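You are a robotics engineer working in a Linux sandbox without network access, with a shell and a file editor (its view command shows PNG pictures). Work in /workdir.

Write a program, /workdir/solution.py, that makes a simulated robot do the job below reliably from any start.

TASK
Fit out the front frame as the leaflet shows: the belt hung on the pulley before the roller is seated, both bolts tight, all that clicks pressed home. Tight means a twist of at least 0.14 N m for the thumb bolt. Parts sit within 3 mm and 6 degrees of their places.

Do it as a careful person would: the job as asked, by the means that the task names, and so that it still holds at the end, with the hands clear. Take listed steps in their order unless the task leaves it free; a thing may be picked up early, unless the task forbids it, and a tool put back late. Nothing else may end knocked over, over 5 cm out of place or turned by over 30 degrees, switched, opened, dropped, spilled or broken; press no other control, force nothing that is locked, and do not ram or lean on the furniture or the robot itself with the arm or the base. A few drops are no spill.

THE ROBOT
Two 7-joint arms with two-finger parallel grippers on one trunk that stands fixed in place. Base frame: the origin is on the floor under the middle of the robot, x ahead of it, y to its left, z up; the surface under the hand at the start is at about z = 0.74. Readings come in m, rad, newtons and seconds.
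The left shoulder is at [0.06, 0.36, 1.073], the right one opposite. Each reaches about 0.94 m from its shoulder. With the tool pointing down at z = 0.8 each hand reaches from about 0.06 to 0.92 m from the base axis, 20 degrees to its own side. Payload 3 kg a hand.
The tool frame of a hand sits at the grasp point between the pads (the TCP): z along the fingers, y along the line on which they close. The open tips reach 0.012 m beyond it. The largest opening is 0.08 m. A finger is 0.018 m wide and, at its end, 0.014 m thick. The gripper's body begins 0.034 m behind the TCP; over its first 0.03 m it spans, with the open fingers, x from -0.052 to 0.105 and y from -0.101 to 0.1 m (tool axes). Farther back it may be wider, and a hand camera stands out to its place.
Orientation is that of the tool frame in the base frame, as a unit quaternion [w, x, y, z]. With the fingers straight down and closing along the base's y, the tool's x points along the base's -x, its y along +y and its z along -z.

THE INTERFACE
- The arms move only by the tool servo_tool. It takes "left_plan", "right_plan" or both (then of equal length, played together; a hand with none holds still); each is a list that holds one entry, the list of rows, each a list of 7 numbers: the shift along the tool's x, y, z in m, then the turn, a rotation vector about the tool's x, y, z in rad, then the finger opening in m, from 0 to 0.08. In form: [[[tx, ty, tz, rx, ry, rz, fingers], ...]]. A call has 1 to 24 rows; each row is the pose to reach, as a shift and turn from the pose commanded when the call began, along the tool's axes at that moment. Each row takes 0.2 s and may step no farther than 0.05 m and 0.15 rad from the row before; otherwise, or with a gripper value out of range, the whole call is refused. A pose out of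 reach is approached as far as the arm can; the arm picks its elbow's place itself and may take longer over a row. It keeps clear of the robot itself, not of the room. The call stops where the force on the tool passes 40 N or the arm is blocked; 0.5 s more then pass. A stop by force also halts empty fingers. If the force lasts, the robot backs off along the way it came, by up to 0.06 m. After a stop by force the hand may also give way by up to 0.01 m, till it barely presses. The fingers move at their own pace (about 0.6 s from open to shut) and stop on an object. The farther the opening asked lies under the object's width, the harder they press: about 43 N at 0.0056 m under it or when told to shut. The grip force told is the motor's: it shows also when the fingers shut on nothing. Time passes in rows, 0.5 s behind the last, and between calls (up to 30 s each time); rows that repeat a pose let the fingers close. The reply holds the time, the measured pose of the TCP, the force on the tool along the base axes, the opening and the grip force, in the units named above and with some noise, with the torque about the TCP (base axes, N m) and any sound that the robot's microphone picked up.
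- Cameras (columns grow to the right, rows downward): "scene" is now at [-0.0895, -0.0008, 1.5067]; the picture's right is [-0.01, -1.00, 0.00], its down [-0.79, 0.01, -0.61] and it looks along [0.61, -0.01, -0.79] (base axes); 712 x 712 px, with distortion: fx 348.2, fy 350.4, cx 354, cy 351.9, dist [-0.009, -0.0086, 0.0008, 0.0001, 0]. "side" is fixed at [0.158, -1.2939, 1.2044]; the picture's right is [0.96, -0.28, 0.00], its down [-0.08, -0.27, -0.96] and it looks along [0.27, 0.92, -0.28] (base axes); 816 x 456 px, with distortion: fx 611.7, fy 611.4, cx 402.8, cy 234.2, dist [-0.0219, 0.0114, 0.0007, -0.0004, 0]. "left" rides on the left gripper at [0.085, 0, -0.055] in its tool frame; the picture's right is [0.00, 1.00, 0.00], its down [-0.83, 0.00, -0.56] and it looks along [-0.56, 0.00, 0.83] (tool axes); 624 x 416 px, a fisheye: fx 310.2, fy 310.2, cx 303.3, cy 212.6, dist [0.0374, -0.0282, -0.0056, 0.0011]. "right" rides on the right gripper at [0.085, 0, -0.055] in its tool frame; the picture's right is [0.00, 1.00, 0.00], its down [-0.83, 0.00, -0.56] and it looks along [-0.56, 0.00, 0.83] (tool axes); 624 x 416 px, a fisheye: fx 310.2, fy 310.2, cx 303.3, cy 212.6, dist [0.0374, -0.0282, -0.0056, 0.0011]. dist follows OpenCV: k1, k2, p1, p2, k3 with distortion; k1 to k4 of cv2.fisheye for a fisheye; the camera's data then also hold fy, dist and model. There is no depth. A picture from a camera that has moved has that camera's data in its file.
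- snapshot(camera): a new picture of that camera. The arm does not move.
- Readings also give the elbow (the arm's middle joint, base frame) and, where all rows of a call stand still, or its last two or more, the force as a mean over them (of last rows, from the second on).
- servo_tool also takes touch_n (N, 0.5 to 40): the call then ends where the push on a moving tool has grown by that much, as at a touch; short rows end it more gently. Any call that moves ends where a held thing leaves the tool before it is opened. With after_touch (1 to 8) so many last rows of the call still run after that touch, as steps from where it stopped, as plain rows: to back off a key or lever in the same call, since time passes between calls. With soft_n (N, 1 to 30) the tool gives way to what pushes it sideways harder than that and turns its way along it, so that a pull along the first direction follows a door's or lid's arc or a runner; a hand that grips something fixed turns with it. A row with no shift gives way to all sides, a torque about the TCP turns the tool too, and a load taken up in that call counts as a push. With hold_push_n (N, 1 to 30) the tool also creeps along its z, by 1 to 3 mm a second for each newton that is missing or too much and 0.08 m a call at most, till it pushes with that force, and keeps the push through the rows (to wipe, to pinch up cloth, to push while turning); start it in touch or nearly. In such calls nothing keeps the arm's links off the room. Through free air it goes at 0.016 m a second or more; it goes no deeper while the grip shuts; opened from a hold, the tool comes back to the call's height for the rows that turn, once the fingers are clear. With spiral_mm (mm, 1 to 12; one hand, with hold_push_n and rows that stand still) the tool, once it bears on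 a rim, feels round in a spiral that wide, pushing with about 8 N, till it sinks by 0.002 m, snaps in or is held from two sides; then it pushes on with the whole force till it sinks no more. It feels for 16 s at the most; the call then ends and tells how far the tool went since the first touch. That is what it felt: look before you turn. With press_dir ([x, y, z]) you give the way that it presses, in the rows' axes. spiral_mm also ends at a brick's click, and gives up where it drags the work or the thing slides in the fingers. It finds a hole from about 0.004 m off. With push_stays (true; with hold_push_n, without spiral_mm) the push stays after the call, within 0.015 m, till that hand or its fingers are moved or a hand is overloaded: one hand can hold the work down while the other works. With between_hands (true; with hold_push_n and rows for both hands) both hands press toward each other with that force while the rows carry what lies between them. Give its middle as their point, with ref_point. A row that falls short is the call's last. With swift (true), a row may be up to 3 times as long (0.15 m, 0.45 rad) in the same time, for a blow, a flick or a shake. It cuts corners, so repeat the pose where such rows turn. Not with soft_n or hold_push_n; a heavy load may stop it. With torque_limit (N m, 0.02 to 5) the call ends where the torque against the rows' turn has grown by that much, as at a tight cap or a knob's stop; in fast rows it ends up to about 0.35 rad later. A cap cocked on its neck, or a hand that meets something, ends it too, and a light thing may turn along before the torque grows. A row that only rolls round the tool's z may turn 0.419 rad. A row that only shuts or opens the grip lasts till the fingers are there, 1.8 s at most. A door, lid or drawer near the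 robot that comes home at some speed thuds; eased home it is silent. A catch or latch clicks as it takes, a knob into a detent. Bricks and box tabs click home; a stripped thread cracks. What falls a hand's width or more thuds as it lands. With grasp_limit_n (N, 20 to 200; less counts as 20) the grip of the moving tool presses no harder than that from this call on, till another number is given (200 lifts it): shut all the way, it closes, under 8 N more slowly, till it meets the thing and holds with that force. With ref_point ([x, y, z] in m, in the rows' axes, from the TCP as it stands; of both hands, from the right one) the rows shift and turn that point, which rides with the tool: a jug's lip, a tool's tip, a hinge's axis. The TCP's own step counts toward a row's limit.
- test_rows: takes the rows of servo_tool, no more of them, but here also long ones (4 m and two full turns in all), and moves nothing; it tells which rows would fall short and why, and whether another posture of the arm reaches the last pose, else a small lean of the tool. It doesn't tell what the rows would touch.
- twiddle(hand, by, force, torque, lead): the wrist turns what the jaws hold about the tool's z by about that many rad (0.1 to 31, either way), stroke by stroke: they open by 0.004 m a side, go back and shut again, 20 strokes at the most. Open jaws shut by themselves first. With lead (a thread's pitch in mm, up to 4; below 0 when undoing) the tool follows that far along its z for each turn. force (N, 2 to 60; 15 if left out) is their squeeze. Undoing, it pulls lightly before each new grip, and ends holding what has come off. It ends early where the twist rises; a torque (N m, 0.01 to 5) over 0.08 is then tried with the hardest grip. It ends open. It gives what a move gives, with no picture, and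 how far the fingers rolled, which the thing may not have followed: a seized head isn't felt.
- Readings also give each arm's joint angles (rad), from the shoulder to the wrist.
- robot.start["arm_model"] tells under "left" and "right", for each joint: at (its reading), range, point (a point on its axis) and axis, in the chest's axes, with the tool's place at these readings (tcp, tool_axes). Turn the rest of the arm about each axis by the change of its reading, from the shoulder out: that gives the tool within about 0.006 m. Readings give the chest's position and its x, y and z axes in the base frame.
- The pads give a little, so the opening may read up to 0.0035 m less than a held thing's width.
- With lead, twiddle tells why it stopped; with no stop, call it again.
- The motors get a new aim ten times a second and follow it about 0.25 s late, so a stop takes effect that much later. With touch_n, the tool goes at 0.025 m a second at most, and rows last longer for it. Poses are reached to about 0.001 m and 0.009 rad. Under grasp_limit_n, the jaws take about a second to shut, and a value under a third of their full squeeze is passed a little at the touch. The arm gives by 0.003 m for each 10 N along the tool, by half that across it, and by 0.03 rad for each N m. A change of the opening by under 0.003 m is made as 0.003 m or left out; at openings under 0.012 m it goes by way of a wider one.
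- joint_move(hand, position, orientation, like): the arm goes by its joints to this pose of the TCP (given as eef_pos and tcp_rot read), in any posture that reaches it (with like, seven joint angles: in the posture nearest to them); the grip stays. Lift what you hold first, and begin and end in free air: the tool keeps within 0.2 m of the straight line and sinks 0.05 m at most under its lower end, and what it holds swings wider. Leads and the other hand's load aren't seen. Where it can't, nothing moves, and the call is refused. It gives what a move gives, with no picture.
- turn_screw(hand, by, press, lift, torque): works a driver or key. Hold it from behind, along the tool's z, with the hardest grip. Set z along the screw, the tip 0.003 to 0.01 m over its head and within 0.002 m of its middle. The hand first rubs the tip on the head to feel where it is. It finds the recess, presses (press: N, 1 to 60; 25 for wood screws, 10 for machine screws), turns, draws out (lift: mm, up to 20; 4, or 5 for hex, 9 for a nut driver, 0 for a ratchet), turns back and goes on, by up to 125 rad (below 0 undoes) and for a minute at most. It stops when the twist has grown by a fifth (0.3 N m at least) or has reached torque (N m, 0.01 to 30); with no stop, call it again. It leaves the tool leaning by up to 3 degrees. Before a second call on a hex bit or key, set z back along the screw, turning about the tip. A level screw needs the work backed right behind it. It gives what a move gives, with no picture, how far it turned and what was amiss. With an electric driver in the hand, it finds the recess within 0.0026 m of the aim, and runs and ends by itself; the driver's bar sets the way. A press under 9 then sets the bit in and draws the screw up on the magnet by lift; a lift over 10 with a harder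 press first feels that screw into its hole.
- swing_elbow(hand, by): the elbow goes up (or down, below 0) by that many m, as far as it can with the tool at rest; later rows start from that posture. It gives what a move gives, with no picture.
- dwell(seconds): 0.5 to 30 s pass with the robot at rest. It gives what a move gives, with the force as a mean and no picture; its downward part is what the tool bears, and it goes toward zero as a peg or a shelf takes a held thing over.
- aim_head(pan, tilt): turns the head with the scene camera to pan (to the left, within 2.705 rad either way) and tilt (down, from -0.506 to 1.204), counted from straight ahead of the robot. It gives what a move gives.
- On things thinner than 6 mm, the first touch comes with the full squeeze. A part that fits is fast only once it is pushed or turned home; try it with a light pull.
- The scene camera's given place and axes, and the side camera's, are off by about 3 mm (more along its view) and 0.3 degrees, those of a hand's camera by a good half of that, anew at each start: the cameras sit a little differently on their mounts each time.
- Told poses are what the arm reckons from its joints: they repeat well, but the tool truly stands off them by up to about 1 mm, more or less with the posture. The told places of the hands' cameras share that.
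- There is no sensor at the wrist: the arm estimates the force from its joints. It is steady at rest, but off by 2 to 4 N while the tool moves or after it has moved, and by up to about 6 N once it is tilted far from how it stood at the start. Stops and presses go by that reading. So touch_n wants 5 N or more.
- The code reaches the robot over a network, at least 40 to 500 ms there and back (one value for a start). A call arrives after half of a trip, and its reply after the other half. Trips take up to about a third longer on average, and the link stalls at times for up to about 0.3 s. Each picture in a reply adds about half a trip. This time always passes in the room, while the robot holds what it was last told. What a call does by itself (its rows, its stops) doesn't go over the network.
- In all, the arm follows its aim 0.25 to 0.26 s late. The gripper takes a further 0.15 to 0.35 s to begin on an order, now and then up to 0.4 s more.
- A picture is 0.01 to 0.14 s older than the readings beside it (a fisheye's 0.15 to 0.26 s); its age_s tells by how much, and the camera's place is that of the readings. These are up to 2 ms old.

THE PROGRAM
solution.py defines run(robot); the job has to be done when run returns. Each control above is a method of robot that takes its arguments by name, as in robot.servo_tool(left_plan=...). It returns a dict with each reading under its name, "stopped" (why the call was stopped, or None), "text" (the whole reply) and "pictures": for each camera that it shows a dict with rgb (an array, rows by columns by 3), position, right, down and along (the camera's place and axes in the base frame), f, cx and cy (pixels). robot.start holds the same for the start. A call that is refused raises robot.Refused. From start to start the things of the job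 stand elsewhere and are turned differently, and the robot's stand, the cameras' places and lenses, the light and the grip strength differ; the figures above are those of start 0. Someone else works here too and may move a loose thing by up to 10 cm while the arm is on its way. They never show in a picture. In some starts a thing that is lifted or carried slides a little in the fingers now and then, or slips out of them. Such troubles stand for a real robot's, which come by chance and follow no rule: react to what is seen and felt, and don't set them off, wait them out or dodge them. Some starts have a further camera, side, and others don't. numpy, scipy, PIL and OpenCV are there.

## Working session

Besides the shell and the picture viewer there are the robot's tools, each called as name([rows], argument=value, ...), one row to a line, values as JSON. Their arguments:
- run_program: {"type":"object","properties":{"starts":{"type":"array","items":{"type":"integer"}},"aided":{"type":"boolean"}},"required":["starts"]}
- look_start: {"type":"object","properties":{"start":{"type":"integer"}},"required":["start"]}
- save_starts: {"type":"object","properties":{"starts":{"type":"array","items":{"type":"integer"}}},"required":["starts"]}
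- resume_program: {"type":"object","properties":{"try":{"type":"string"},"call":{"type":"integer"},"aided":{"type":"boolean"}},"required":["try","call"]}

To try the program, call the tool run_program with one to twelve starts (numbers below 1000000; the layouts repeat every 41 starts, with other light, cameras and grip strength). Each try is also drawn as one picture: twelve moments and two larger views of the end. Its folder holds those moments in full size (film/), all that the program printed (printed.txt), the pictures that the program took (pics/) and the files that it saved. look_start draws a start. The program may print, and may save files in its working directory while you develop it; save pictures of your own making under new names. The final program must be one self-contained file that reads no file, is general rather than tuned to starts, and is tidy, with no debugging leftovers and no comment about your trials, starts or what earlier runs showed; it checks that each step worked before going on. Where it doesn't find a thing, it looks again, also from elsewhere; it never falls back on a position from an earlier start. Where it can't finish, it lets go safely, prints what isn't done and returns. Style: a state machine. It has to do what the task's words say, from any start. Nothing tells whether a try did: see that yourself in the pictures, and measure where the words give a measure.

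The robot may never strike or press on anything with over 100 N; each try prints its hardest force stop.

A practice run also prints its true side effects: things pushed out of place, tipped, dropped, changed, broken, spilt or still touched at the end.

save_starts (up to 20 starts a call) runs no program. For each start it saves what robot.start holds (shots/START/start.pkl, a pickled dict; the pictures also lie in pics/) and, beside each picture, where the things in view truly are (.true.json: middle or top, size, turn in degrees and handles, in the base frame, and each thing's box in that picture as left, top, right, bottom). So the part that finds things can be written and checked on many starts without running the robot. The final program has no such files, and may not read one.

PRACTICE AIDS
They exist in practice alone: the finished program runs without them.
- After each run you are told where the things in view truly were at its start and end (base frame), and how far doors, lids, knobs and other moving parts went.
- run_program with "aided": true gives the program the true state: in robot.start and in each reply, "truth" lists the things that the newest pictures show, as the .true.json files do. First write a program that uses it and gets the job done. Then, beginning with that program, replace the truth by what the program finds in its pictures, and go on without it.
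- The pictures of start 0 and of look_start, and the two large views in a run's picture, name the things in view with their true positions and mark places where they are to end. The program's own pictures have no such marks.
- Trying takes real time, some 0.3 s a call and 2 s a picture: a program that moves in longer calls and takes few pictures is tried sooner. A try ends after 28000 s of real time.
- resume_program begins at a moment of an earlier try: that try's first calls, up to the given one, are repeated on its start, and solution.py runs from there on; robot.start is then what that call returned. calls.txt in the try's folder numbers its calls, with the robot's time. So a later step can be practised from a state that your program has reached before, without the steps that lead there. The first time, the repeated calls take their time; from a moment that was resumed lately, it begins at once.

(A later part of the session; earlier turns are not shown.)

```bash
cd /workdir/dev; cat src/50_plan.py
```

```text
# ------------------------------------------------------------------ choosing grasps

HOVER, LIFT, MOST_LEAN = 70 * MM, 25 * MM, 56 * DEG
OVER_ROLLER_END = tool_pose((0, -170 * MM, HOVER), 90 * DEG)
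LEANS = np.array([0, -10, 10, -20, 20, -30, 28, -40, 35, -48, 42]) * DEG
SLIDES = np.array([-25, 25, -50, 50, -75, 75]) * MM
SKEWS = grid(ticks(45, 9), (0, -10, 10, -20, 20, -27, 27)) * DEG      # about the vertical and about the tool's x


@dataclass
class Access:
    """How a hand gets to a pose from above: the poses on the way back up, and how far the fingers are open."""
    cost: float = np.inf
    way: list = None
    opening: float = 0


@dataclass
class Transfer:
    """How a hand takes a piece and where it leaves it. The hold is the tool's pose in the piece's axes."""
    cost: float = np.inf
    hand: Hand = None
    piece: Piece = None
    hold: np.ndarray = None
    width: float = 0
    pick: Access = None
    goal: np.ndarray = None
    put: Access = None
    aside: bool = False

    @property
    def load(self):
        """Points of the piece in the tool's axes."""
        return apply(inverse(self.hold), self.piece.kind.shape.skin)


@cache
def holds(kind):
    """The ways to hold a kind of part, as cost, hold and width, the handiest first."""
    found = []
    for (rank, grip), lean, back, high in itertools.product(enumerate(kind.grips), LEANS, (0, 5 * MM), (0, 1)):
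        spare = grip.band[1] - grip.band[0] - 8 - 5 * abs(np.sin(lean))
        if (back and not lean) or (high and spare < 4) or ((lean or high) and kind in (ROLLER, BOLT)):
            continue
        height = (grip.band[0] + high * spare + 9 * (np.cos(lean) + abs(np.sin(lean)))) * MM
        hold = tool_pose((-np.sign(lean) * back, 0, height), 0, lean) @ pose(-3 * MM * Z)
        found.append((2 * rank + abs(lean) / (14 * DEG) + 400 * back + 4 * high,
                      pose(grip.balance * MM * Y, (grip.turn or 0) * DEG * Z) @ hold, grip.width * MM))
    return sorted(found, key=itemgetter(0))


def effort(hand, tool):
    """The cost of a pose for the arm alone."""
    strain = max(hand.strain(tool), hand.strain(shifted(tool, max(0.13 - tool[2, 3], 0) * Z)))
    turn = abs(hand.posture(tool)[-1] - hand.posture(hand.aim)[-1])
    failures = sum(distance_between(tool, T) < 40 * MM and angle_between(tool, T) < 16 * DEG for T in hand.failed_at)
    if strain > 1 or failures > 1 or tool[2, 2] > -np.cos(MOST_LEAN):
        return np.inf
    return 10 * max(strain - 0.8, 0) + 0.3 * turn + 4 * failures


def way_up(hand, tool, opening, bodies, target=None):
    """The access to one pose. To get a target out from under something, the hand may first draw back or slide level."""
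    best = Access()
    if room([tool], opening, bodies) < 1.2 * MM or not arm_fits(hand, tool, bodies):
        return best
    ahead = unit(tool[:3, 0] * (1, 1, 0))
    for first in [0 * Z, -25 * MM * tool[:3, 2], *np.outer(SLIDES, ahead)] if target else [0 * Z]:
        count = round(np.linalg.norm(first) / (12.5 * MM))
        cost = count and 2 + count / 2
        if cost >= best.cost:
            break
        leg = [2 * MM * Z + share * first for share in np.linspace(0, 1, 1 + count) if count]
        shifts = leg + [first + height * MM * Z for height in (6, 14, 24, 36, 50, 70, 95, 130)]
        poses, above = [shifted(tool, shift) for shift in shifts], shifted(tool, first + HOVER * Z)
        gap = room(poses, opening, bodies)
        if target and gap > 1.5 * MM:
            points = apply(target.pose, target.shape.skin[::3])
            points = points[points[:, 2] > target.top - 8 * MM]
            gap = min(gap, gaps(points + np.array(shifts)[:, None], bodies, 5 * MM).min() + 2 * MM,
                      2 * room([tool, *poses[:-4]], opening, [target]))
            cost += 4 * hidden(apply(above, hand.lens[:3, 3]), points, bodies).mean() ** 2
        cost += max(6 - gap / MM, 0)
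        if gap > 1.5 * MM and cost < best.cost:
            best = Access(cost, [tool, *poses[:len(leg):2], above], opening)
    return best


def best_access(hand, tools, openings, bodies, target=None, limit=np.inf):
    """The cheapest access to any of some poses, with the first of the openings that there is room for."""
    best = Access()
    options = [(effort(hand, tool) + 2 * rank, tool, opening) for tool in tools for rank, opening in enumerate(openings)]
    for cost, tool, opening in sorted(options, key=itemgetter(0)):
        if cost >= min(best.cost, limit):
            break
        access = way_up(hand, tool, opening, bodies, target)
        access.cost += cost
        best = min(best, access, key=attrgetter("cost"))
    return best


def put_access(hand, kind, tools, openings, bodies, limit=np.inf):
    """The cheapest access for setting a part down. It begins where the part is just clear of its seat."""
    access = best_access(hand, tools, np.minimum(openings, FULL_OPENING), bodies, limit=limit)
    if access.way:
        access.way[-1] = shifted(access.way[0], (kind.rim - kind.let_go + 12) * MM * Z)
    return access


def plan_transfer(hands, piece, goal, bodies):
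    """The cheapest way to bring a piece to a goal in one go."""
    best, kind = Transfer(), piece.kind
    for (cost, hold, width), hand in itertools.product(holds(kind), hands):
        pick = best_access(hand, [piece.pose @ turn @ hold for turn in kind.turns], [width + 12 * MM, width + 6 * MM],
                           bodies, Body(kind.shape, piece.pose), best.cost - cost)
        if cost + pick.cost < best.cost:
            put = put_access(hand, kind, [goal @ turn @ hold for turn in kind.turns], [width + 7 * MM, width + 4 * MM],
                             bodies, best.cost - cost - pick.cost)
            if cost + pick.cost + put.cost < best.cost:
                best = Transfer(cost + pick.cost + put.cost, hand, piece, hold, width, pick, put.way[0] @ inverse(hold), put)
    return best


def belt_way(goal, hold):
    """The tool's poses from where the belt is on the pulley back to where it is clear of the roller's end."""
    tool = goal @ hold
    return [shifted(turned(tool, row[3] * DEG * Z, tool[:3, 3]), row[:3] * MM) for row in BELT_WAY[::-1] - BELT_WAY[-1]]


def plan_belt(hands, piece, roller, bodies):
    """A way to take the belt by its wall, slanting, so that a quarter turn stands it up in front of the pulley."""
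    hold = tool_pose((48.2 * MM, 0, 14.5 * MM), 90 * DEG, -45 * DEG) @ pose(-3 * MM * Z)
    tools = [piece.pose @ roll @ turn @ hold for roll in BELT.rolls for turn in BELT.turns]
    goal, best = shifted(roller @ BELT_ON_PULLEY, BELT_WAY[-1, :3] * MM), Transfer()
    put = Access(0, belt_way(goal, hold), 9 * MM)
    for hand in (hand for hand in hands if hand.strain(goal @ hold) < 1):
        pick = best_access(hand, [tool for tool in tools if tool[2, 2] < -0.5], [20 * MM], bodies, Body(BELT.shape, piece.pose))
        best = min(best, Transfer(pick.cost, hand, piece, hold, 3 * MM, pick, goal, put), key=attrgetter("cost"))
    return best


def on_table(points, margin):
    return TABLE.distance(points * (1, 1, 0) + TABLE.centre * Z) < -margin


def headroom(spots, bodies, most):
    """How far places on the floor are from what is tall enough to be in the way of a hand's body."""
    return gaps(spots + 70 * MM * Z, [body for body in bodies if body.top > 45 * MM], most)


def free_spots(body, bodies):
    """Places on the table with room for a part and for a hand around it, the better and nearer ones first."""
    spots = FLOOR[::4, ::4].reshape(-1, 3)
    spots = spots[(spots[:, 2] == 0) & on_table(spots, body.shape.radius + 45 * MM)]
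    spots = spots[gaps(spots + 10 * MM * Z, [b for b in bodies if b.shape is not TABLE], 0.2) > body.shape.radius + 25 * MM]
    return spots[np.argsort(0.3 * np.linalg.norm(spots - body.centre, axis=1) - headroom(spots, bodies, 0.12))]


def clears_table(tools, opening):
    """Which of these poses keep the hand off the table, with a lean that the wrist can take."""
    fingers, rest = (apply_each(tools, shape.corners)[..., 2].min(1) for shape in gripper(round(opening / MM)))
    return (fingers > 2 * MM) & (rest > 5 * MM) & (tools[:, 2, 2] < -np.cos(MOST_LEAN))


@cache
def rests(kind):
    """Poses over the origin to leave a part in, with their costs: on a face or nearly, and best of all upright."""
    found = []
    for axis, quarters, slant in itertools.product((X, Y), (0, 1, -1, 2), ticks(0 if kind.stands else 15, 5)):
        found.append((20 * abs(quarters) + abs(slant) / 4, resting(kind.shape, pose(turn=(90 * quarters + slant) * DEG * axis))))
    return sorted(found, key=itemgetter(0))


@cache
def pinches(kind):
    """All ways to hold a part by two opposite faces, as width, holds and costs. The costs count how it could be left."""
    found, offsets = [], grid(ticks(12, 3), 0, np.arange(-36, 7, 3)) * MM
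    for solid, yaw in itertools.product(kind.shape.painted.solids, (0, 90) if kind.ways_round else (0,)):
        skin, holds, costs = solid.skin(1.5 * MM), [], []
        for lean in np.arange(0, 360, 5) * DEG:
            middle = tool_pose(kind.shape.painted.centre, yaw * DEG, lean)
            points = apply(inverse(middle), skin)
            face = points[points[:, 1] > points[:, 1].max() - 0.05 * MM]
            for offset in offsets if 5 * MM < face[0, 1] < 39 * MM else ():
                depths = 9 - np.abs(face - offset)[:, ::2].max(1) / MM
                length = np.linalg.norm(np.ptp(face[depths > 0.5], axis=0)) / MM if depths.max() > 1.5 else 0
                if length > 5:
                    holds.append(middle @ pose(offset - 3 * MM * Z))
                    costs.append(max(14 - length, 0) / 1.5 + max(5 - depths.max(), 0) + np.linalg.norm(offset) / (15 * MM))
        if holds:
            holds, width = np.array(holds), 2 * face[0, 1]
            leaving = np.min([np.where(clears_table(rest @ holds, width), cost, np.inf) for cost, rest in rests(kind)], 0)
            found.append((width, holds, costs + leaving))
    return found


def plan_rest(transfer, body, bodies):
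    """The transfer carried on to a free stand or a free spot on the table, where it leaves the piece as upright as it can."""
    hand, kind, hold = transfer.hand, transfer.piece.kind, transfer.hold
    for _, rest in rests(kind):
        if not clears_table((rest @ hold)[None], transfer.width):
            continue
        if kind.stands and tilt_of(rest) < 1 * DEG:
            stands = sorted(kind.stands, key=lambda stand: distance_between(stand, body.pose))
            choices = [[stand @ turn for turn in kind.turns] for stand in stands if fits(kind, stand, bodies)]
        else:
            choices = [[pose(spot, yaw * DEG * Z) @ rest for yaw in range(0, 360, 30)] for spot in free_spots(body, bodies)[:40:5]]
        for goals in choices:
            put = put_access(hand, kind, [goal @ hold for goal in goals], [transfer.width + 12 * MM], bodies)
            if put.way:
                return replace(transfer, goal=put.way[0] @ inverse(hold), put=put, aside=True)
    return Transfer()


def loose_grasps(kind, place, bodies):
    """Grasps of a part that there seems to be room for, as cost, tool pose, hold, width and the opening needed,
    the cheapest first. They may be askew, since the closing fingers draw the part straight."""
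    options = []
    for (width, holds, costs), turn, roll in itertools.product(pinches(kind), kind.turns, kind.rolls[::3]):
        pads = place @ turn @ roll @ holds @ pose(3 * MM * Z)
        able = np.flatnonzero((pads[:, 2, 2] < -0.5) & (np.abs(pads[:, 2, 1]) < 0.6) & (costs < np.inf))
        for yaw, tip in SKEWS[(SKEWS[:, 0] == 0) | (not kind.spins(place))] if len(able) else ():
            tools = pads.copy()
            tools[:, :3, :3] = pose(turn=yaw * Z)[:3, :3] @ pads[:, :3, :3]
            tools, wide = tools[able] @ pose(turn=tip * X) @ pose(-3 * MM * Z), width + (16 * abs(yaw) + 8 * abs(tip)) * MM
            cost = costs[able] + 3 * (1 + tools[:, 2, 2]) + abs(yaw) / (7 * DEG) + abs(tip) / (3 * DEG)
            options += itertools.compress(zip(cost, tools, holds[able], *np.full((len(able), 2), (width, wide)).T),
                                          clears_table(tools, wide + 6 * MM))
    for batch in itertools.batched(sorted(options, key=itemgetter(0)), 500):
        tools, free = np.array([option[1] for option in batch]), np.ones(len(batch), bool)
        for shape, gap in zip(gripper(round(min(option[4] for option in batch) / MM) + 6)[::-1], (4.5 * MM, 1.5 * MM)):
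            for every in 37, 5:
                if free.any():
                    free[free] = gaps(apply_each(tools[free], shape.skin[::every]), bodies, 5 * MM).min(1) > gap
        yield from itertools.compress(batch, free)


def plan_aside(hands, piece, bodies):
    """A way to bring a piece that has fallen over or is hard to get at to where it stands free and more upright."""
    body, found = Body(piece.kind.shape, piece.pose), []
    for cost, tool, hold, width, wide in itertools.islice(loose_grasps(piece.kind, piece.pose, bodies), 400):
        if len(found) > 40 or any(cost >= transfer.cost for transfer in found):
            break
        openings = [w for w in np.minimum(wide + np.array([12, 6]) * MM, FULL_OPENING) if room([tool], w, [body]) > 1 * MM]
        if room([hold], width + 2 * MM, [Body(body.shape, ORIGIN)]) > 0.2 * MM:
            hand = min(hands, key=lambda hand: effort(hand, tool))
            pick = best_access(hand, [tool], openings, bodies, body)
            found += [Transfer(cost + pick.cost, hand, piece, hold, width, pick)] if pick.way else []
    plans = (plan_rest(transfer, body, bodies) for transfer in sorted(found, key=attrgetter("cost")))
    return next((transfer for transfer in plans if transfer.hand), Transfer())


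def in_line(roller, place):
    """Whether the roller is off a place only along its own length."""
    return np.linalg.norm((roller - place)[[0, 2], 3]) < 5 * MM and angle_between(roller, place) < 3 * DEG


def plan_step(hands, bench, piece, seat):
    """The next transfer on a piece's way to its seat: straight there if that can be done, or else to a better
    place first. Where the roller is in the way, it is slid along its cradle, and back again for the belt."""
    def plan_among(bodies):
        direct = plan_transfer(hands, piece, shifted(seat, piece.kind.let_go * MM * Z), bodies)
        return direct if direct.hand else plan_aside(hands, piece, bodies)

    def slide_to(place):
        return replace(plan_transfer(hands, roller, place, bench.bodies(roller)), aside=True)

    roller, cradle = bench.first(ROLLER), ROLLER.stands[0]
    if piece.kind is BELT:
        if distance_between(roller.pose, cradle) > 3 * MM:
            return slide_to(cradle)
        return plan_belt(hands, piece, roller.pose, bench.bodies(piece))
    best, away = plan_among(bench.bodies(piece)), shifted(cradle, -np.sign(piece.pose[1, 3]) * ROLLER_PLAY * Y)
    if best.aside and best.cost < 12 or best.hand and not best.aside or piece is roller or not in_line(roller.pose, cradle):
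        return best
    eased = plan_among([*bench.bodies(piece, roller), Body(ROLLER.shape, away)])
    return slide_to(away) if eased.cost < best.cost - 3 else best


def press_access(hand, point, bodies):
    """The cheapest access that sets the tips of the shut fingers on a point."""
    for lean in LEANS:
        tools = [tool_pose(point, yaw, lean) @ at_mm(-9 * np.sign(lean), 0, -12) for yaw in np.arange(0, 360, 15) * DEG]
        access = best_access(hand, tools, [0], bodies)
        if access.way:
            return access
    raise Hindered("no room to press it home")
```

```bash
cd /workdir/dev; cat src/60_job.py harness.py build.py drop.py
```

```text
# ------------------------------------------------------------------ the job

ATTEMPTS, REPLANS = 20, 25      # for each step; for each transfer
HEAD_AIMS = [(0, 0.9), (0, 0.7), (0.3, 0.8), (-0.3, 0.8)]
BOLT_TORQUE, BOLT_SWEEP, BOLT_STROKES = 0.25, 84 * DEG, (24, 44)    # N m; one stroke; the fewest and the most


class State(Enum):
    ORIENT = auto()
    SEARCH = auto()
    EXAMINE = auto()
    CHOOSE = auto()
    APPROACH = auto()
    GRASP = auto()
    SLIDE = auto()
    CARRY = auto()
    LOWER = auto()
    HANG = auto()
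    TIGHTEN = auto()
    RELEASE = auto()
    INSPECT = auto()
    PRESS = auto()
    ADVANCE = auto()
    RECOVER = auto()
    FINISH = auto()
    END = auto()


class Job:
    """The state machine. Each state is a method that returns the next state."""

    def __init__(self, robot):
        self.robot, self.readings = robot, dict(robot.start)
        self.bench, self.hands, self.transfer = Bench(), [], Transfer()
        self.steps, self.attempts = list(STEPS), 0
        self.hunt = self.lead = None
        self.holding = self.tight = False

    def run(self, state=State.ORIENT):
        while state is not State.END:
            mark(self, state)  #DBG
            try:
                state = getattr(self, state.name.lower())()
            except (Hindered, self.robot.Refused) as trouble:
                print(f"{self.kind.name}, {state.name.lower()}: {trouble}")
                state = State.END if state is State.FINISH else State.RECOVER

    @property
    def kind(self):
        return self.steps[0][0]

    @property
    def seat(self):
        return hanging_belt(self.bench.first(ROLLER).pose) if self.kind is BELT else self.steps[0][1]

    @property
    def hand(self):
        return self.transfer.hand

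    @property
    def piece(self):
        return self.transfer.piece

    @property
    def held(self):
        """The piece in the fingers."""
        return Body(self.piece.kind.shape, self.hand.pose @ inverse(self.transfer.hold))

    def clear_for(self, hand):
        for other in self.hands:
            other.back_out()
            if other is not hand and distance_between(other.aim, other.rest) > 30 * MM:
                other.move(*route(other, other.aim, other.rest, self.bench.bodies()))

    def travel(self, hand, end):
        """Bring a hand to a pose, the other one out of its way first."""
        self.clear_for(hand)
        load = [self.transfer.load] if self.holding else []
        hand.move(*route(hand, hand.aim, end, self.bench.bodies(), load), pace=CARRY if load else FAST)

    def look_from(self, options):
        """A view from the first of some hands and tool poses that can be got to."""
        bodies = self.bench.bodies()
        for hand, tool in options:
            if room([tool], FULL_OPENING, bodies) > 10 * MM and arm_fits(hand, tool, bodies):
                self.clear_for(hand)
                if hand.reaches(route(hand, hand.aim, tool, bodies)):
                    hand.opening = FULL_OPENING
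                    self.travel(hand, tool)
                    return self.bench.look(hand)
        raise Hindered("nowhere to look from")

    def look_at_piece(self, tool):
        """Match the piece in a view from a tool pose; the roller is looked at from over its end."""
        hand, piece = self.hand, self.piece
        hand.opening = FULL_OPENING
        self.travel(hand, piece.pose @ OVER_ROLLER_END if piece.kind is ROLLER else tool)
        view = self.bench.look(hand)
        match = locate(piece.kind, piece.pose, [view], self.bench.bodies(piece), 5 * MM)
        note("  seen", p6(inverse(piece.pose) @ match.pose), match.score, match.share)  #DBG
        self.bench.review(view, piece)
        return match

    def within_reach(self, transfer):
        """Whether the arm can make the whole transfer. If not, the end that is to blame is ruled out."""
        hand, pick, put, bodies = transfer.hand, transfer.pick.way, transfer.put.way, self.bench.bodies(transfer.piece)
        self.clear_for(hand)
        there, over = route(hand, hand.aim, pick[-1], bodies), route(hand, pick[-1], put[-1], bodies, [transfer.load])
        if hand.reaches([*there, pick[0], *over, put[0]]):
            return True
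        hand.rule_out(pick[0] if hand.reaches([put[-1], put[0]]) else put[0])
        return False

    def tool_at(self, goal):
        """The tool pose at which the piece, held as it is, stands at a goal, with the least turn."""
        tools = [goal @ turn @ self.transfer.hold for turn in self.piece.kind.turns]
        return min(tools, key=lambda tool: angle_between(tool, self.hand.aim))

    def doubt(self, piece):
        """Have a close look at how a piece lies."""
        self.lead = piece, apply(piece.pose, piece.kind.shape.centre)
        self.bench.lose(piece)
        return State.EXAMINE

    # -------------------------------------------------------------- states

    def orient(self):
        """Move the hands out of the head camera's sight, and find the frame and the leaflet with it."""
        self.hands = [Hand(self.robot, side, self.readings, pose(TABLE_HEIGHT * Z)) for side in SIDES]
        for hand in self.hands:
            hand.move(shifted(hand.aim, max(hand.rest[2, 3] - hand.aim[2, 3], 0) * Z), hand.rest)
            hand.easy_joints = hand.joints
        for pan, tilt in HEAD_AIMS:
            view = View(self.robot.snapshot(camera="scene")["pictures"]["scene"])
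            camera = Camera(find_frame(view), spread_of((3, 3, 5), 0.3))
            camera.register(view, [])
            note("  frame", p6(camera.bench), view.frame_score)  #DBG
            if view.frame_score > NO_MATCH:
                for hand in self.hands:
                    hand.expect(camera.bench)
                leaflet = nudge(LEAFLET, find_leaflet(view), [view], self.bench.bodies(), 42 * MM, 12 * DEG)
                self.bench.fixtures.append(Body(LEAFLET_STAND, leaflet))
                note("  leaflet", p6(leaflet))  #DBG
                return State.SEARCH
            self.robot.aim_head(pan=pan, tilt=tilt)
        return State.FINISH

    def search(self):
        """Look for the missing pieces from one more place."""
        self.hunt = self.hunt or Hunt(self.bench)
        if self.hunt.over:
            self.hunt = None
            return State.CHOOSE
        self.hunt.take(self.look_from(lookouts(self.hands, self.hunt.spots, self.hunt.worth, self.bench.bodies())))
        self.lead = self.hunt.next_lead()
        return State.EXAMINE if self.lead else State.SEARCH

    def examine(self):
        """Look at a place from all round, and find how the piece lies there if it does."""
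        (piece, point), views, bodies = self.lead, [], self.bench.bodies()
        for _ in range(3):
            views.append(self.look_from(close_ups(self.hands, point, piece.kind.shape.radius, views, bodies)))
        match = locate_fallen(piece.kind, point, views, bodies, piece.last, piece.fell)
        note("  examined", piece.kind.name, p6(match.pose), "centre", (apply(match.pose, piece.kind.shape.centre) / MM).round(), "tilt", tilt_of(match.pose) / DEG, match.score, match.share)  #DBG
        if match.score > WEAK_MATCH:
            self.bench.lay(piece, match.pose)
        return State.SEARCH

    def choose(self):
        """Plan the next transfer that the step needs."""
        self.attempts, self.transfer = self.attempts + 1, Transfer()
        if self.attempts > ATTEMPTS:
            return State.FINISH
        pieces = [p for p in self.bench.pieces if p.kind is self.kind and p.pose is not None and not p.fitted]
        if not pieces or any(not p.sought or p.kind is ROLLER for p in self.bench.missing):
            return State.SEARCH
        piece = min(pieces, key=lambda p: distance_between(p.pose, self.seat))
        for _ in range(REPLANS):
            transfer = plan_step(self.hands, self.bench, piece, self.seat)
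            if not transfer.hand:
                break
            if self.within_reach(transfer):
                self.transfer = transfer
                return State.APPROACH
        print(f"{self.kind.name}: no way to take it")
        self.attempts += 3
        self.clear_for(None)
        for hand in self.hands:
            hand.relax()
        return self.doubt(piece)

    def approach(self):
        """Go over the piece and see that it still lies as planned."""
        piece, pick = self.piece, self.transfer.pick
        match = self.look_at_piece(pick.way[-1])
        if match.absent:
            self.bench.lose(piece)
        elif match.share > 0.3:
            pick.way = [match.pose @ inverse(piece.pose) @ tool for tool in pick.way]
            self.bench.lay(piece, match.pose)
        if not all(p.sought for p in self.bench.missing):
            return State.SEARCH
        return State.GRASP if room(pick.way, pick.opening, self.bench.bodies(piece)) > 0.8 * MM else State.CHOOSE

    def grasp(self):
        """Come down round the piece and close on it."""
        hand, piece, transfer = self.hand, self.piece, self.transfer
        way, hand.opening = transfer.pick.way, transfer.pick.opening
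        if piece.kind is ROLLER:
            self.travel(hand, way[-1])
        self.bench.lose(piece)
        hand.failed_at.append(way[0])
        if hand.enter(way, 5 * MM):
            raise Hindered("the hand met something on its way down")
        hand.set_fingers(transfer.width - 3 * MM if piece.kind.soft else 0)
        if not hand.grips(transfer.width) or (hand.width > transfer.width + 3 * MM and not transfer.aside):
            raise Hindered(f"the fingers closed to {hand.width / MM:.0f} mm")
        hand.failed_at.pop()
        self.holding = True
        hand.way_out = [*way[:-1], shifted(way[-1], (LIFT - HOVER) * Z)]
        return State.SLIDE if piece.kind is ROLLER and in_line(piece.last, transfer.goal) else State.CARRY

    def slide(self):
        """Move the roller along its own length, just off what it rests on."""
        hand, tool = self.hand, self.tool_at(self.transfer.goal)
        hand.move(shifted(hand.aim, 4 * MM * Z), shifted(tool, 4 * MM * Z), tool, pace=5 * MM)
        hand.way_out = [shifted(tool, HOVER * Z)]
        return State.RELEASE

    def carry(self):
        """Bring the piece near its goal, and see how it sits in the fingers."""
        hand, kind, transfer = self.hand, self.piece.kind, self.transfer
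        self.travel(hand, transfer.put.way[-1])
        if not hand.grips(transfer.width):
            raise Hindered("it has left the fingers")
        if kind is not ROLLER:
            view = self.bench.look(hand, [self.held])
            transfer.hold = inverse(locate_held(kind, self.held.pose, hand.pose, view, self.bench.bodies()).pose) @ hand.pose
        tool, planned = self.tool_at(transfer.goal), transfer.put.way[0]
        if not transfer.aside and (angle_between(tool, planned) > 8 * DEG
                                   or room([tool], hand.width, self.bench.bodies()) < -1.5 * MM):
            raise Hindered("it has slid too far in the fingers")
        return State.HANG if kind is BELT and not transfer.aside else State.LOWER

    def lower(self):
        """Lower the piece till it touches, feel round for its seat if it bears on the rim, and push it in."""
        hand, kind, transfer = self.hand, self.piece.kind, self.transfer
        tool, dropped_in = self.tool_at(transfer.goal), kind.let_go and not transfer.aside
        hand.clicked = False
        hand.move(shifted(tool, (hand.aim - tool)[2, 3] * Z - 6 * MM * Z), pace=SLOW)
        hand.way_out = [shifted(tool, 50 * MM * Z)]
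        touched = hand.feel(shifted(tool, 0 if dropped_in else -4 * MM * Z))
        note("  high", (hand.pose[2, 3] - tool[2, 3]) / MM)  #DBG
        if transfer.aside and kind is not BOLT:
            return State.RELEASE
        if touched and hand.pose[2, 3] - tool[2, 3] > min(kind.rim - 3.5, 9.5) * MM:
            if not hand.feel_round() or np.linalg.norm((hand.pose - tool)[:2, 3]) > 7 * MM:
                raise Hindered("it does not sink into its seat")
            note("  high", (hand.pose[2, 3] - tool[2, 3]) / MM)  #DBG
        if not kind.stands:
            hand.push_down(14 if kind is MODULE else FIRM_PUSH)
            note("  high", (hand.pose[2, 3] - tool[2, 3]) / MM)  #DBG
        return State.TIGHTEN if kind is BOLT and not transfer.aside else State.RELEASE

    def hang(self):
        """Thread the belt onto the pulley."""
        hand = self.hand
        if hand.enter(belt_way(self.transfer.goal, self.transfer.hold), 3 * MM):
            raise Hindered("it caught on its way")
        clear = shifted(hand.aim, (0, -14 * MM, 3 * MM))
        hand.way_out = [hand.aim, clear, clear @ pose(-60 * MM * Z)]
        return State.RELEASE

    def tighten(self):
        """Turn the bolt in short strokes, which keep the fingers off the roller, until its twist stops them."""
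        hand, stops, fewest = self.hand, 0, BOLT_STROKES[0] * self.holding
        head = apply(self.held.pose if self.holding else self.seat, BOLT.shape.high * Z)
        middle = min((tool_pose(np.r_[head[:2], self.seat[2, 3] + 40 * MM], side * 90 * DEG) for side in SIDES),
                     key=hand.strain)
        end = middle @ pose(turn=BOLT_SWEEP / 2 * Z)
        if self.holding:
            hand.move(shifted(end, (hand.pose - end)[2, 3] * Z), pace=SLOW)
        else:
            self.travel(hand, shifted(end, 40 * MM * Z))
        hand.set_fingers(self.transfer.width + 7 * MM)
        self.holding, hand.way_out = False, [shifted(middle, 50 * MM * Z)]
        self.bench.lay(self.piece, self.seat)
        for count in range(BOLT_STROKES[1]):
            stops += hand.stroke(middle, BOLT_SWEEP, BOLT_TORQUE) and count >= fewest
            self.tight = stops == 4
            if self.tight:
                break
        note("  strokes", count + 1, "stops", stops)  #DBG
        hand.way_out = [shifted(hand.aim, 50 * MM * Z)]
        return State.RELEASE

    def release(self):
        hand, piece, transfer = self.hand, self.piece, self.transfer
        hand.set_fingers(transfer.put.opening + max(hand.width - transfer.width, 0) * self.holding)
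        self.holding = False
        self.bench.lay(piece, transfer.goal if transfer.aside else self.seat)
        hand.back_out()
        if piece.kind in (BELT, ROLLER):
            return State.INSPECT
        return self.doubt(piece) if transfer.aside else State.ADVANCE if hand.clicked and piece.kind.clicks else State.PRESS

    def inspect(self):
        """See that the belt or the roller has stayed where it was put."""
        piece = self.piece
        match = self.look_at_piece(self.hand.aim)
        if match.absent:
            return self.doubt(piece)
        astray = distance_between(match.pose, piece.pose) > (0.7 * MM if piece.kind is ROLLER else 9 * MM)
        self.bench.lay(piece, match.pose)
        return State.CHOOSE if astray or self.transfer.aside else State.ADVANCE

    def press(self):
        """Press the piece home with the shut fingers; how deep they get tells whether it is seated."""
        hand, kind, top = self.hand, self.kind, apply(self.seat, self.kind.shape.high * Z)
        tool = press_access(hand, top, self.bench.bodies(self.piece)).way[0]
        hand.opening = 0
        self.travel(hand, shifted(tool, (kind.rim + 4) * MM * Z))
        hand.way_out = [shifted(tool, 40 * MM * Z)]
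        touched = hand.feel(shifted(tool, -5 * MM * Z))
        note("  top", (hand.pose[2, 3] - tool[2, 3]) / MM)  #DBG
        for newtons in (FIRM_PUSH, HARD_PUSH) if touched and kind is not BOLT else ():
            hand.push_down(newtons)
            if hand.clicked or not kind.clicks:
                break
        proud = hand.pose[2, 3] - tool[2, 3]
        note("  top", proud / MM)  #DBG
        hand.back_out()
        if kind is BOLT and touched and proud < 10 * MM and not (self.tight and proud < 2 * MM):
            self.attempts += 4
            return State.TIGHTEN if self.attempts <= ATTEMPTS else State.FINISH
        if hand.clicked if kind.clicks else abs(proud) < 2.5 * MM:
            return State.ADVANCE
        print(f"{kind.name}: not home")
        return self.doubt(self.piece)

    def advance(self):
        self.piece.fitted = True
        if len(self.steps) == 1:
            return State.FINISH
        self.steps, self.attempts = self.steps[1:], 0
        for hand in self.hands:
            hand.failed_at = []
        return State.CHOOSE

    def recover(self):
        """Set down what is still in the fingers, so as to take it anew; or else open them and start the step again."""
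        hand, transfer = self.hand, self.transfer
        self.attempts += 1
        if self.attempts > ATTEMPTS + 2 or not self.bench.found:
            return State.FINISH
        if self.holding and hand.grips(transfer.width):
            if transfer.aside:
                hand.rule_out(transfer.put.way[0])
            rest = plan_rest(transfer, self.held, self.bench.bodies())
            self.transfer = rest if rest.hand else transfer
            return State.CARRY
        if self.holding:
            self.piece.last, self.piece.fell, self.holding = self.held.pose, True, False
        if hand and self.piece.pose is None:
            hand.set_fingers(transfer.pick.opening)
        return State.CHOOSE

    def finish(self):
        """Say what is left, set down what is held, and take the hands clear."""
        left = [piece.kind.name for piece in self.bench.pieces if not piece.fitted]
        print("Not done: " + ", ".join(left) if left else "All parts are fitted.")
        if self.holding:
            self.hand.way_out = [self.hand.aim]
            self.hand.feel(shifted(self.hand.aim, -self.hand.aim[2, 3] * Z), pace=5 * MM)
            self.hand.set_fingers(self.hand.width + 8 * MM)
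        if self.bench.found:
            self.clear_for(None)
        return State.END


def run(robot):
    Job(robot).run()
# ---- development harness (never part of the final file)
import time as _time, pickle as _pickle, base64 as _b64, zlib as _zlib, traceback as _tb, builtins as _bi
_LOG=None; _N=[0]; _JOB=[None]; RESUME=globals().get('RESUME'); SKIP=globals().get('SKIP',()); STOP=globals().get('STOP')
def p6(T): return np.round(np.r_[T[:3,3]/MM,rotvec(T)/DEG],1).tolist()
def note(*a):
    if _LOG: _LOG.write(' '.join(f'{x:.2f}' if isinstance(x,(float,np.floating)) else str(x) for x in a)+'\n'); _LOG.flush()
def print(*a): note('PRINT',*a); _bi.print(f'[{_N[0]}]',*[str(x)[:150] for x in a])
_KNOWN=('clock','left_','right_','chest','head pan','left joints','right joints','stops so far','truth')
class _Robot:
    def __init__(s,r): s.r=r; s.start=r.start; s.Refused=r.Refused
    def __getattr__(s,n):
        def f(**k):
            try: r=getattr(s.r,n)(**k)
            except s.r.Refused as e: note('   REFUSED',n,e); raise
            _N[0]+=1; job=_JOB[0]
            side='left' if 'left_plan' in k else 'right' if 'right_plan' in k else k.get('hand',k.get('camera'))
            h=[h for h in job.hands if h.name==side]; line=f'   #{_N[0]} {n} {side} '+' '.join(f'{a}={len(v[0]) if "plan" in a else v}' for a,v in k.items() if a not in('camera','hand','press_dir')).replace(f'{side}_plan=','rows=')
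            if h and side+'_eef_pos' in r and n!='test_rows':
                line+=f' t={r["clock"]:.0f} p={np.round(apply(h[0].base,r[side+"_eef_pos"])/MM,1).tolist()} F={np.round(r[side+"_wrist_force"]).astype(int).tolist()} w={r[side+"_width"]/MM:.1f} g={r[side+"_finger_force"]:.0f}'
            extra=[l for l in r['text'].split('\n') if l and not l.startswith(_KNOWN)] if n!='snapshot' else []
            extra=' | '.join(extra).replace('the force on the tool changed by as much as was asked','TOUCH').replace("; the commanded pose now lies on the row's line, as far along as the tool got",'')
            note(line,extra[:400])
            if n=='snapshot' and r.get('truth') and job.steps and _CUR[0] not in('SEARCH','ORIENT'):
                for t in r['truth']:
                    if t['name'].split()[-1] in (job.kind.name.split()[-1],)+(('belt','roller') if job.kind in (BELT,ROLLER) else ()):
                        note('      TRUE',t['name'],np.round((np.array(t['centre'])-_ORG[0])/MM,1).tolist(),'yaw',t['yaw'],'tilt',t['tilt'],t['foot_top_z'])
            return r
        return f
_ORG=[np.array([.5,-.015,.74])]
_CONST={id(v):k for k,v in list(globals().items()) if isinstance(v,(Kind,Shape,Paint))}
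_CLS={c.__name__:c for c in list(globals().values()) if isinstance(c,type) and c.__module__==Job.__module__ and not issubclass(c,Enum)}
def _dump(o,memo):
    if id(o) in _CONST: return ('const',_CONST[id(o)])
    if isinstance(o,_Robot): return ('robot',)
    if isinstance(o,State): return ('state',o.name)
    if o is _JOB[0].readings: return ('readings',)
    if type(o).__name__ in _CLS:
        if id(o) in memo: return ('ref',id(o))
        memo.add(id(o)); d=dict(vars(o))
        if isinstance(o,View): d={k:v for k,v in d.items() if k not in('rgb','shades','painted','grain')}
        return ('obj',id(o),type(o).__name__,{k:_dump(v,memo) for k,v in d.items()})
    if isinstance(o,(list,tuple)): return ('seq',isinstance(o,tuple),[_dump(v,memo) for v in o])
    return ('raw',o)
def _load(d,memo,robot,rd):
    t=d[0]
    if t=='const': return globals()[d[1]]
    if t=='robot': return robot
    if t=='state': return State[d[1]]
    if t=='readings': return rd
    if t=='ref': return memo[d[1]]
    if t=='seq': return (tuple if d[1] else list)(_load(v,memo,robot,rd) for v in d[2])
    if t=='obj':
        o=memo[d[1]]=Job(robot) if d[2]=='Job' else Bench() if d[2]=='Bench' else object.__new__(_CLS[d[2]])
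        for k,v in d[3].items():
            if k not in('boxes','top','foot'): o.__dict__[k]=_load(v,memo,robot,rd)
        return o
    return d[1]
_STATES={}; _LOOKS={}; _look0=Bench.look
def _look(self,hand,held=()):
    v=_look0(self,hand,held); job=_JOB[0]
    _LOOKS[_N[0]]=_zlib.compress(_pickle.dumps((v.pose,hand.name,{k:x for k,x in job.readings.items() if k not in('pictures','text')},_dump(job,set()),_CUR[0],_ORG[0])))
    d=p6(v.dbg[1])
    if max(map(abs,d[:3]))>2 or v.frame_score<.5: note('  registered',d,'score',v.frame_score,'points',v.dbg[3])
    return v
Bench.look=_look; _CUR=[None]
class _Stop(BaseException): pass
class _Skip(BaseException): pass
def mark(job,state):
    if state is State.FINISH and len(job.steps)>1 and job.hands and globals().get('GO_ON'): raise _Skip
    if state is State.CHOOSE:
        while job.steps and job.steps[0][0].name.split()[-1] in SKIP: job.steps=job.steps[1:]
        if not job.steps or job.steps[0][0].name.split()[-1]==STOP: raise _Stop
    tf=job.transfer; _CUR[0]=state.name
    note(f'== {state.name} {job.kind.name if job.steps else ""} after #{_N[0]} try {job.attempts} cpu {_time.process_time():.0f} wall {_time.time()-_T0[0]:.0f}',
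         *(('|',tf.hand.name,'cost',float(tf.cost),'piece',p6(tf.piece.pose),'hold',p6(tf.hold@DOWN),'open',tf.pick.opening/MM,'way',len(tf.pick.way),'aside' if tf.aside else '') if state is State.APPROACH else ()))
    _STATES.setdefault(_N[0],_zlib.compress(_pickle.dumps((state.name,_dump(job,set()),_ORG[0]))))
_T0=[0]
def run(robot):
    global _LOG
    _LOG=open('log.txt','w'); _T0[0]=_time.time(); robot=_Robot(robot); state=State.ORIENT
    if RESUME:
        n,blob=min(RESUME,key=lambda e:abs(e[0]-robot.start['clock']))[1:]
        name,d,_ORG[0]=_pickle.loads(_zlib.decompress(_b64.b64decode(blob))); _N[0]=n; state=State[name]
        job=_load(d,{},robot,dict(robot.start))
    else:
        job=Job(robot)
        for t in robot.start.get('truth') or ():
            if 'roller' in t['name']: _ORG[0]=np.array([t['centre'][0]+.187,t['centre'][1],.74])
    _JOB[0]=job
    if 'MOST_LOOKS' in globals(): Hunt.MOST_LOOKS=MOST_LOOKS
    try:
        if 'experiment' in globals(): experiment(job,state)
        else:
            while True:
                try: job.run(state); break
                except _Skip:
                    print('SKIPPED',job.kind.name); h=job.hand
                    if job.holding: h.set_fingers(h.width+8*MM); job.holding=False
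                    job.hunt=None
                    for p in job.bench.missing:
                        if p.kind is job.kind: p.fitted=True
                    job.steps,job.attempts,state=job.steps[1:],0,State.CHOOSE
    except _Stop: print('stopped as set')
    except Exception: note(_tb.format_exc()); _bi.print(_tb.format_exc()[-700:])
    _pickle.dump(_LOOKS,open('looks.pkl','wb')); _pickle.dump(_STATES,open('states.pkl','wb')); _bi.print('calls',_N[0],'clock',job.readings['clock'],'wall',round(_time.time()-_T0[0]),'cpu',round(_time.process_time()))
"""build.py final | [skip=a,b] [stop=kind] [resume=RUN:CALL,...] [extra.py]: concatenate src/*.py into solution.py"""
import glob,sys,pickle,base64
src=''.join(open(f).read() for f in sorted(glob.glob('/workdir/dev/src/*.py')))
args=sys.argv[1:]
if args==['final']: src=''.join(l for l in src.splitlines(True) if '#DBG' not in l)
else:
    src+='\n\n'; extra=''
    for a in args:
        if a.startswith('skip='): src+=f'SKIP={a[5:].split(",")}\n'
        elif a[0].isupper(): src+=a+'\n'
        elif a.startswith('stop='): src+=f'STOP={a[5:]!r}\n'
        elif a.startswith('resume='):
            out=[]
            for e in a[7:].split(','):
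                run,n=e.split(':'); d=glob.glob(f'/workdir/runs/{run}*')[0]; n=int(n)
                clock=[float(l.split()[1]) for l in open(d+'/calls.txt') if l.split()[0]==str(n)][0]
                out.append((clock,n,base64.b64encode(pickle.load(open(d+'/states.pkl','rb'))[n]).decode()))
            src+=f'RESUME={out!r}\n'
        else: extra+='\n\n'+open('/workdir/dev/'+a).read()
    src+=open('/workdir/dev/harness.py').read()+extra
compile(src,'solution.py','exec')
open('/workdir/solution.py','w').write(src); print(len(src.splitlines()),'lines')
_carry0=Job.carry; _RNG=[None]; _DROPPED=set()
def _carry(job):
    if _RNG[0] is None: _RNG[0]=np.random.default_rng(int(job.readings['clock']*1000))
    rng=_RNG[0]; h,piece=job.hand,job.piece; kind=piece.kind
    if id(piece) not in _DROPPED and not job.transfer.aside and (kind.name.split()[-1] in DROP if isinstance(DROP,str) else kind is not ROLLER and rng.random()<DROP):
        _DROPPED.add(id(piece)); h.back_out(); bodies=job.bench.bodies()
        rows=h.through(route(h,h.aim,job.transfer.put.way[-1],bodies,[job.transfer.load]),CARRY)
        h.follow(rows[:1+int(len(rows)*rng.random()**1.5)]); T=h.aim
        for k in range(20*(kind is not ROLLER)):
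            U=T@pose(turn=np.r_[rng.uniform(-10,10),rng.uniform(-35,35),0]*DEG*(.5 if kind in(MODULE,WHEEL,BELT) else 1))
            while room([U],h.width+.012,bodies,[job.transfer.load])<8*MM or not arm_fits(h,U,bodies): U=shifted(U,.01*Z)
            if h.strain(U)<.9 and U[2,2]<-.6: h.move(U,pace=SLOW); break
        note('INJECTED DROP',kind.name,p6(job.held.pose)); h.set_fingers(h.width+.012)
        raise Hindered('dropped on purpose')
    _DROPPED.add(id(piece))
    return _carry0(job)
Job.carry=_carry
```

```bash
cd /workdir/dev; cat lib.py; cat br.sh lg.sh; ls; ls ../runs | tail -20; df -h /workdir | tail -1
```

```text
import glob,json,time,pickle,geo,sys
from geo import save,tile
for _f in sorted(glob.glob('/workdir/dev/src/*.py')): exec(compile(open(_f).read(),_f,'exec'))
np.set_printoptions(precision=2,suppress=True,linewidth=170)
def loadview(f):
    v=View(geo.load(f)); v.name=f; return v
def note(*a): print(*[f"{x:.2f}" if isinstance(x,(float,np.floating)) else x for x in a])
def mark(*a): pass
def p6(T): return np.round(np.r_[T[:3,3]/MM,rotvec(T)/DEG],2)
def overlay(v,bodies,k=1,crop=None,gain=1.0,size=None,mask=True,others=()):
    im=v.rgb*gain
    if mask: im=im*(0.6+0.4*v.usable[...,None])+(1-v.usable[...,None])*np.array([40,0,40])
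    im=cv2.resize((255*np.clip(im/255,0,1)**0.8).astype(np.uint8),None,fx=k,fy=k,interpolation=cv2.INTER_CUBIC)
    for b in bodies:
        sp=2**round(np.log2(v.pixel_size(b.centre if crop is None else np.array(crop))*6/k/MM))*MM
        P=apply(b.pose,b.shape.outline(apply(b.back,v.eye),sp)[0]); P=P[~hidden(v.eye,P,[o for o in bodies if o is not b],0.0001)]
        for u in v.project(P):
            cv2.circle(im,tuple(np.round(((u+.5)*k-.5)*16).astype(int).tolist()),9,(255,255,0),-1,cv2.LINE_AA,4)
    if crop is not None:
        u=np.clip((v.project(np.array(crop))*k).astype(int),0,np.array(im.shape[1::-1])); w,h=size or (400,400)
        im=np.pad(im,((h,h),(w,w),(0,0)))[u[1]+h//2:u[1]+h//2+h,u[0]+w//2:u[0]+w//2+w]
    return im[::-1,::-1].copy() if v.fisheye else im.copy()
def shot_truth(s):
    T={}
    for f in glob.glob(f'/workdir/shots/{s%41}/pics/*.true.json'):
        j=json.load(open(f)); j=j if isinstance(j,list) else j['things']
        for t in j: T[(t['name'],round(t['centre'][1],3))]=t
    T=list(T.values()); r=[t for t in T if 'roller' in t['name']][0]['centre']
    return np.array([r[0]+.187,r[1],.74]),T
def survey_views(run):
    lf,out=pickle.load(open(f'/workdir/runs/{run}/survey.pkl','rb'))
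    bench=Bench(); bench.fixtures+=[Body(ROLLER.shape,ROLLER.stands[0]),Body(LEAFLET_STAND,lf)]
    views=[]
    for f,(n,vp,hp) in zip(geo.pics(run,'[lr]*')[2:],out):
        v=loadview(f); v.pose=vp; v.blind(gripper(80)[0].solids,hp)
        table = FLOOR[::2, ::2].reshape(-1, 3) * (1, 1, 0) + 2 * MM * Z
        v.balance(table[v.shows(table, bench.bodies())]); views.append(v)
    sv=loadview(geo.pics(run,'scene')[-1]); Camera(find_frame(sv),spread_of((3,3,5),.3)).register(sv,bench.bodies()[1:])
    oth=bench.bodies()[:-1]; t=time.time()
    a=nudge(LEAFLET,find_leaflet(sv),[sv],oth,42*MM,12*DEG); t1=time.time(); b=nudge(LEAFLET,a,views[:4]+[sv],oth,15*MM,3*DEG)
    print('leaflet',p6(a),p6(b),t1-t,time.time()-t1); bench.fixtures[-1]=Body(LEAFLET_STAND,b)
    return bench,views
def truth_err(s,kind,T):
    o,tr=shot_truth(s); c=[t for t in tr if kind.name.split()[-1] == t['name'].split()[-1]]
    if not c: return None
    t=min(c,key=lambda t:np.linalg.norm((np.array(t['centre'])-o-T[:3,3])[:2]))
    return np.round(np.r_[(T[:3,3]-np.array(t['centre'])+o)[:2]/MM, 0 if kind.ways_round==0 else (rotvec(T)[2]/DEG-t['yaw']-90+90)%180-90],1)
LENS=pose([.085,0,-.055])@pose(turn=-np.arcsin(.559)*Y)@pose(turn=np.pi/2*Z)
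def old_survey(run):
    import os
    fn=f'/tmp/old_{run}.pkl'; bench=Bench(); bench.fixtures+=[Body(ROLLER.shape,ROLLER.stands[0])]
    known=pickle.load(open(fn,'rb')) if os.path.exists(fn) else {}
    views=[]
    for h in ('left','right'):
        cam=Camera(pose([.5,-.015,.74]),spread_of((3,3,1),(.08,.08,.3)),spread_of((1.5,1.5,3),.2))
        for f in geo.pics(run,h)[1:]:
            v=loadview(f); v.blind(gripper(80)[0].solids,v.told@inverse(LENS@cam.mount))
            if f in known: v.pose=known[f]
            else: cam.register(v,bench.bodies()[1:]); known[f]=v.pose
            table = FLOOR[::2, ::2].reshape(-1, 3) * (1, 1, 0) + 2 * MM * Z
            v.balance(table[v.shows(table, bench.bodies())]); views.append(v)
    pickle.dump(known,open(fn,'wb'))
    return bench,views
def crops(body,views,others,n=6,size=300,lines=True,gain=1.2):
    vs=sorted([v for v in views if v.shows(apply(body.pose,body.shape.skin[::9]),others).mean()>.7],key=lambda v:v.pixel_size(body.centre))[:n]
    return [overlay(v,[body] if lines else [],min(8,size*v.pixel_size(body.centre)/body.shape.radius/2.5),body.centre,gain,(size,size)) for v in vs]
def topmap(bodies,c,half=.13,res=.001,extra=()):
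    st=ticks(half,res)[::-1]; P=grid(st,st,0)+np.r_[c[:2],0]; eye=np.r_[c[:2],20.]
    d=np.min([b.hit(eye,unit(P-eye)) for b in bodies],0); h=(20-d*np.abs(unit(P-eye)[:,2])).reshape(len(st),-1)
    im=cv2.applyColorMap(np.clip(h/.1*255+30,0,255).astype(np.uint8),cv2.COLORMAP_VIRIDIS)[...,::-1].copy()
    for pts,col in extra:
        for p in pts: cv2.circle(im,(round((c[1]+half-p[1])/res),round((c[0]+half-p[0])/res)),0,col,-1)
    return im

import zlib,os,functools
_h=open('/workdir/dev/harness.py').read()
exec(_h[_h.index('_CONST='):_h.index('_STATES=')])
class _Robot: start={}; Refused=KeyError
def rundir(run): return sorted(glob.glob(f'/workdir/runs/{run}*'),key=len)[0]
def picture_of(run,n):
    d=rundir(run); snaps=[int(l.split()[0]) for l in open(d+'/calls.txt') if 'snapshot' in l]
    fs=sorted([f for f in glob.glob(d+'/pics/*.png') if not os.path.basename(f).startswith('000_')],key=lambda f:int(os.path.basename(f).split('_')[0]))
    return fs[snaps.index(n)-len(snaps)]
@functools.cache
def looks(run): return pickle.load(open(rundir(run)+'/looks.pkl','rb'))
def look_list(run): return [(n,pickle.loads(zlib.decompress(b))[4]) for n,b in looks(run).items()]
def job_at(run,n):
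    st=pickle.load(open(rundir(run)+'/states.pkl','rb')); name,d,org=pickle.loads(zlib.decompress(st[max(k for k in st if k<=n)]))
    rd={}; job=_load(d,{},_Robot(),rd)
    for h in job.hands:
        x,y,z,w=Rotation.from_matrix(h.told_aim[:3,:3]).as_quat(); rd.update({h.name+'_eef_pos':h.told_aim[:3,3],h.name+'_tcp_rot':[w,x,y,z],h.name+'_width':h.opening})
    return job
def moment(run,n):
    vp,name,rd,d,state,org=pickle.loads(zlib.decompress(looks(run)[n])); job=_load(d,{},_Robot(),rd); job.state=state; job.org=org
    h=[h for h in job.hands if h.name==name][0]; v=loadview(picture_of(run,n)); v.pose=vp; v.blind(gripper(round(h.width/MM))[0].solids,h.pose)
    table = FLOOR[::2, ::2].reshape(-1, 3) * (1, 1, 0) + 2 * MM * Z
    v.balance(table[v.shows(table, job.bench.bodies())]); v.hand=h
    return job,v
def true_pose(job,kind,near):
    c=[t for t in job.readings.get('truth') or () if t['name'].split()[-1]==kind.name.split()[-1]]
    if c:
        t=min(c,key=lambda t:np.linalg.norm(np.array(t['centre'])-job.org-near[:3,3])); return (np.array(t['centre'])-job.org),t['yaw'],t['tilt']
#!/bin/bash
# br.sh RUN from to : one line per event
f=$(ls -d /workdir/runs/$1* | head -1)/log.txt
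awk -v a=${2:-0} -v b=${3:-99999} '{if(match($0,/^   #[0-9]+/)) n=substr($0,5,RLENGTH-4)+0; if(n>=a&&n<=b) print n": "$0}' $f | grep -E ": (== APPROACH|  examined|INJECT|PRINT|  seen|held|  high|  top|  strokes|.*Error|.*REFUSED)" | sed -E 's/cpu [0-9]* wall [0-9]* //; s/after #[0-9]+ //; s/np.float64//g; s/, /,/g; s/\.0\b//g; s/-0\b([^.])/0\1/g; s/== APPROACH/>/; s/(examined [a-z ]+) \[[^]]*\] centre/\1/; s/piece (\[[^,]*,[^,]*,[^,]*),[^]]*\]/\1]/; s/  +/ /g' | awk '/^[0-9]+: (seen|held|high|top|strokes)/{sub(/^[0-9]+:/,""); printf "%s;",$0;next}{printf "\n%s",$0}' | cut -c1-${4:-260}; echo
#!/bin/bash
# lg.sh RUN [from] [to]: brief log;  with range: full log of those calls
f=$(ls -d /workdir/runs/$1* | head -1)/log.txt
if [ -z "$2" ]; then grep -E "APPROACH|held|seen|strokes|^  bolt|top |high |heard|PRINT|review|REFUSED|out of reach|left the|Error" $f | sed 's/servo_tool //; s/stopped in row//; s/ after / /; s/cpu [0-9]* wall [0-9]* //; s/, /,/g; s/-0\.0\b/0/g; s/\.0\b//g' | cut -c1-170 | awk '/^  (high|top|seen|strokes|bolt)/{printf "%s;",$0;next}{printf "\n%s",$0}'; echo
else awk -v a=$2 -v b=$3 '{if(match($0,/^   #[0-9]+/)) n=substr($0,5,RLENGTH-4)+0; if(n>=a&&n<=b) print}' $f | sed 's/servo_tool //; s/stopped in row//; s/, /,/g; s/cpu [0-9]* wall [0-9]*//' | cut -c1-${4:-230}; fi
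a.py
base0.py
br.sh
build.py
drop.py
drops.py
exp1.py
exp2.py
exp3.py
exp4.py
exp5.py
exp6.py
exp7.py
exp8.py
exp_head.py
ff.pkl
ff2.pkl
ff2.py
ff3.pkl
ff3.py
fitframe.py
fp.py
geo.py
hard.pkl
hard.py
harness.py
lg.sh
lib.py
lib0.py
old_geometry.py
old_hand.py
old_plan.py
old_push.py
sh.py
src
src_v2
stats.py
sub.py
t1.py
t10.py
t11.py
t12.py
t13.py
t14.py
t15.py
t16.py
t17.py
t18.py
t19.py
t2.py
t20.py
t21.py
t22.py
t23.py
t24.py
t3.py
t4.py
t5.py
t6.py
t7.py
t8.py
t9.py
015_start18
016_start18
017_start1
017_start2
018_start10
018_start11
018_start12
018_start13
018_start14
018_start16
018_start3
018_start5
018_start6
018_start7
018_start8
018_start9
019_start18
019_start3
020_start18
020_start5
/dev/vda        252G  2.9G   79G   4% /
```

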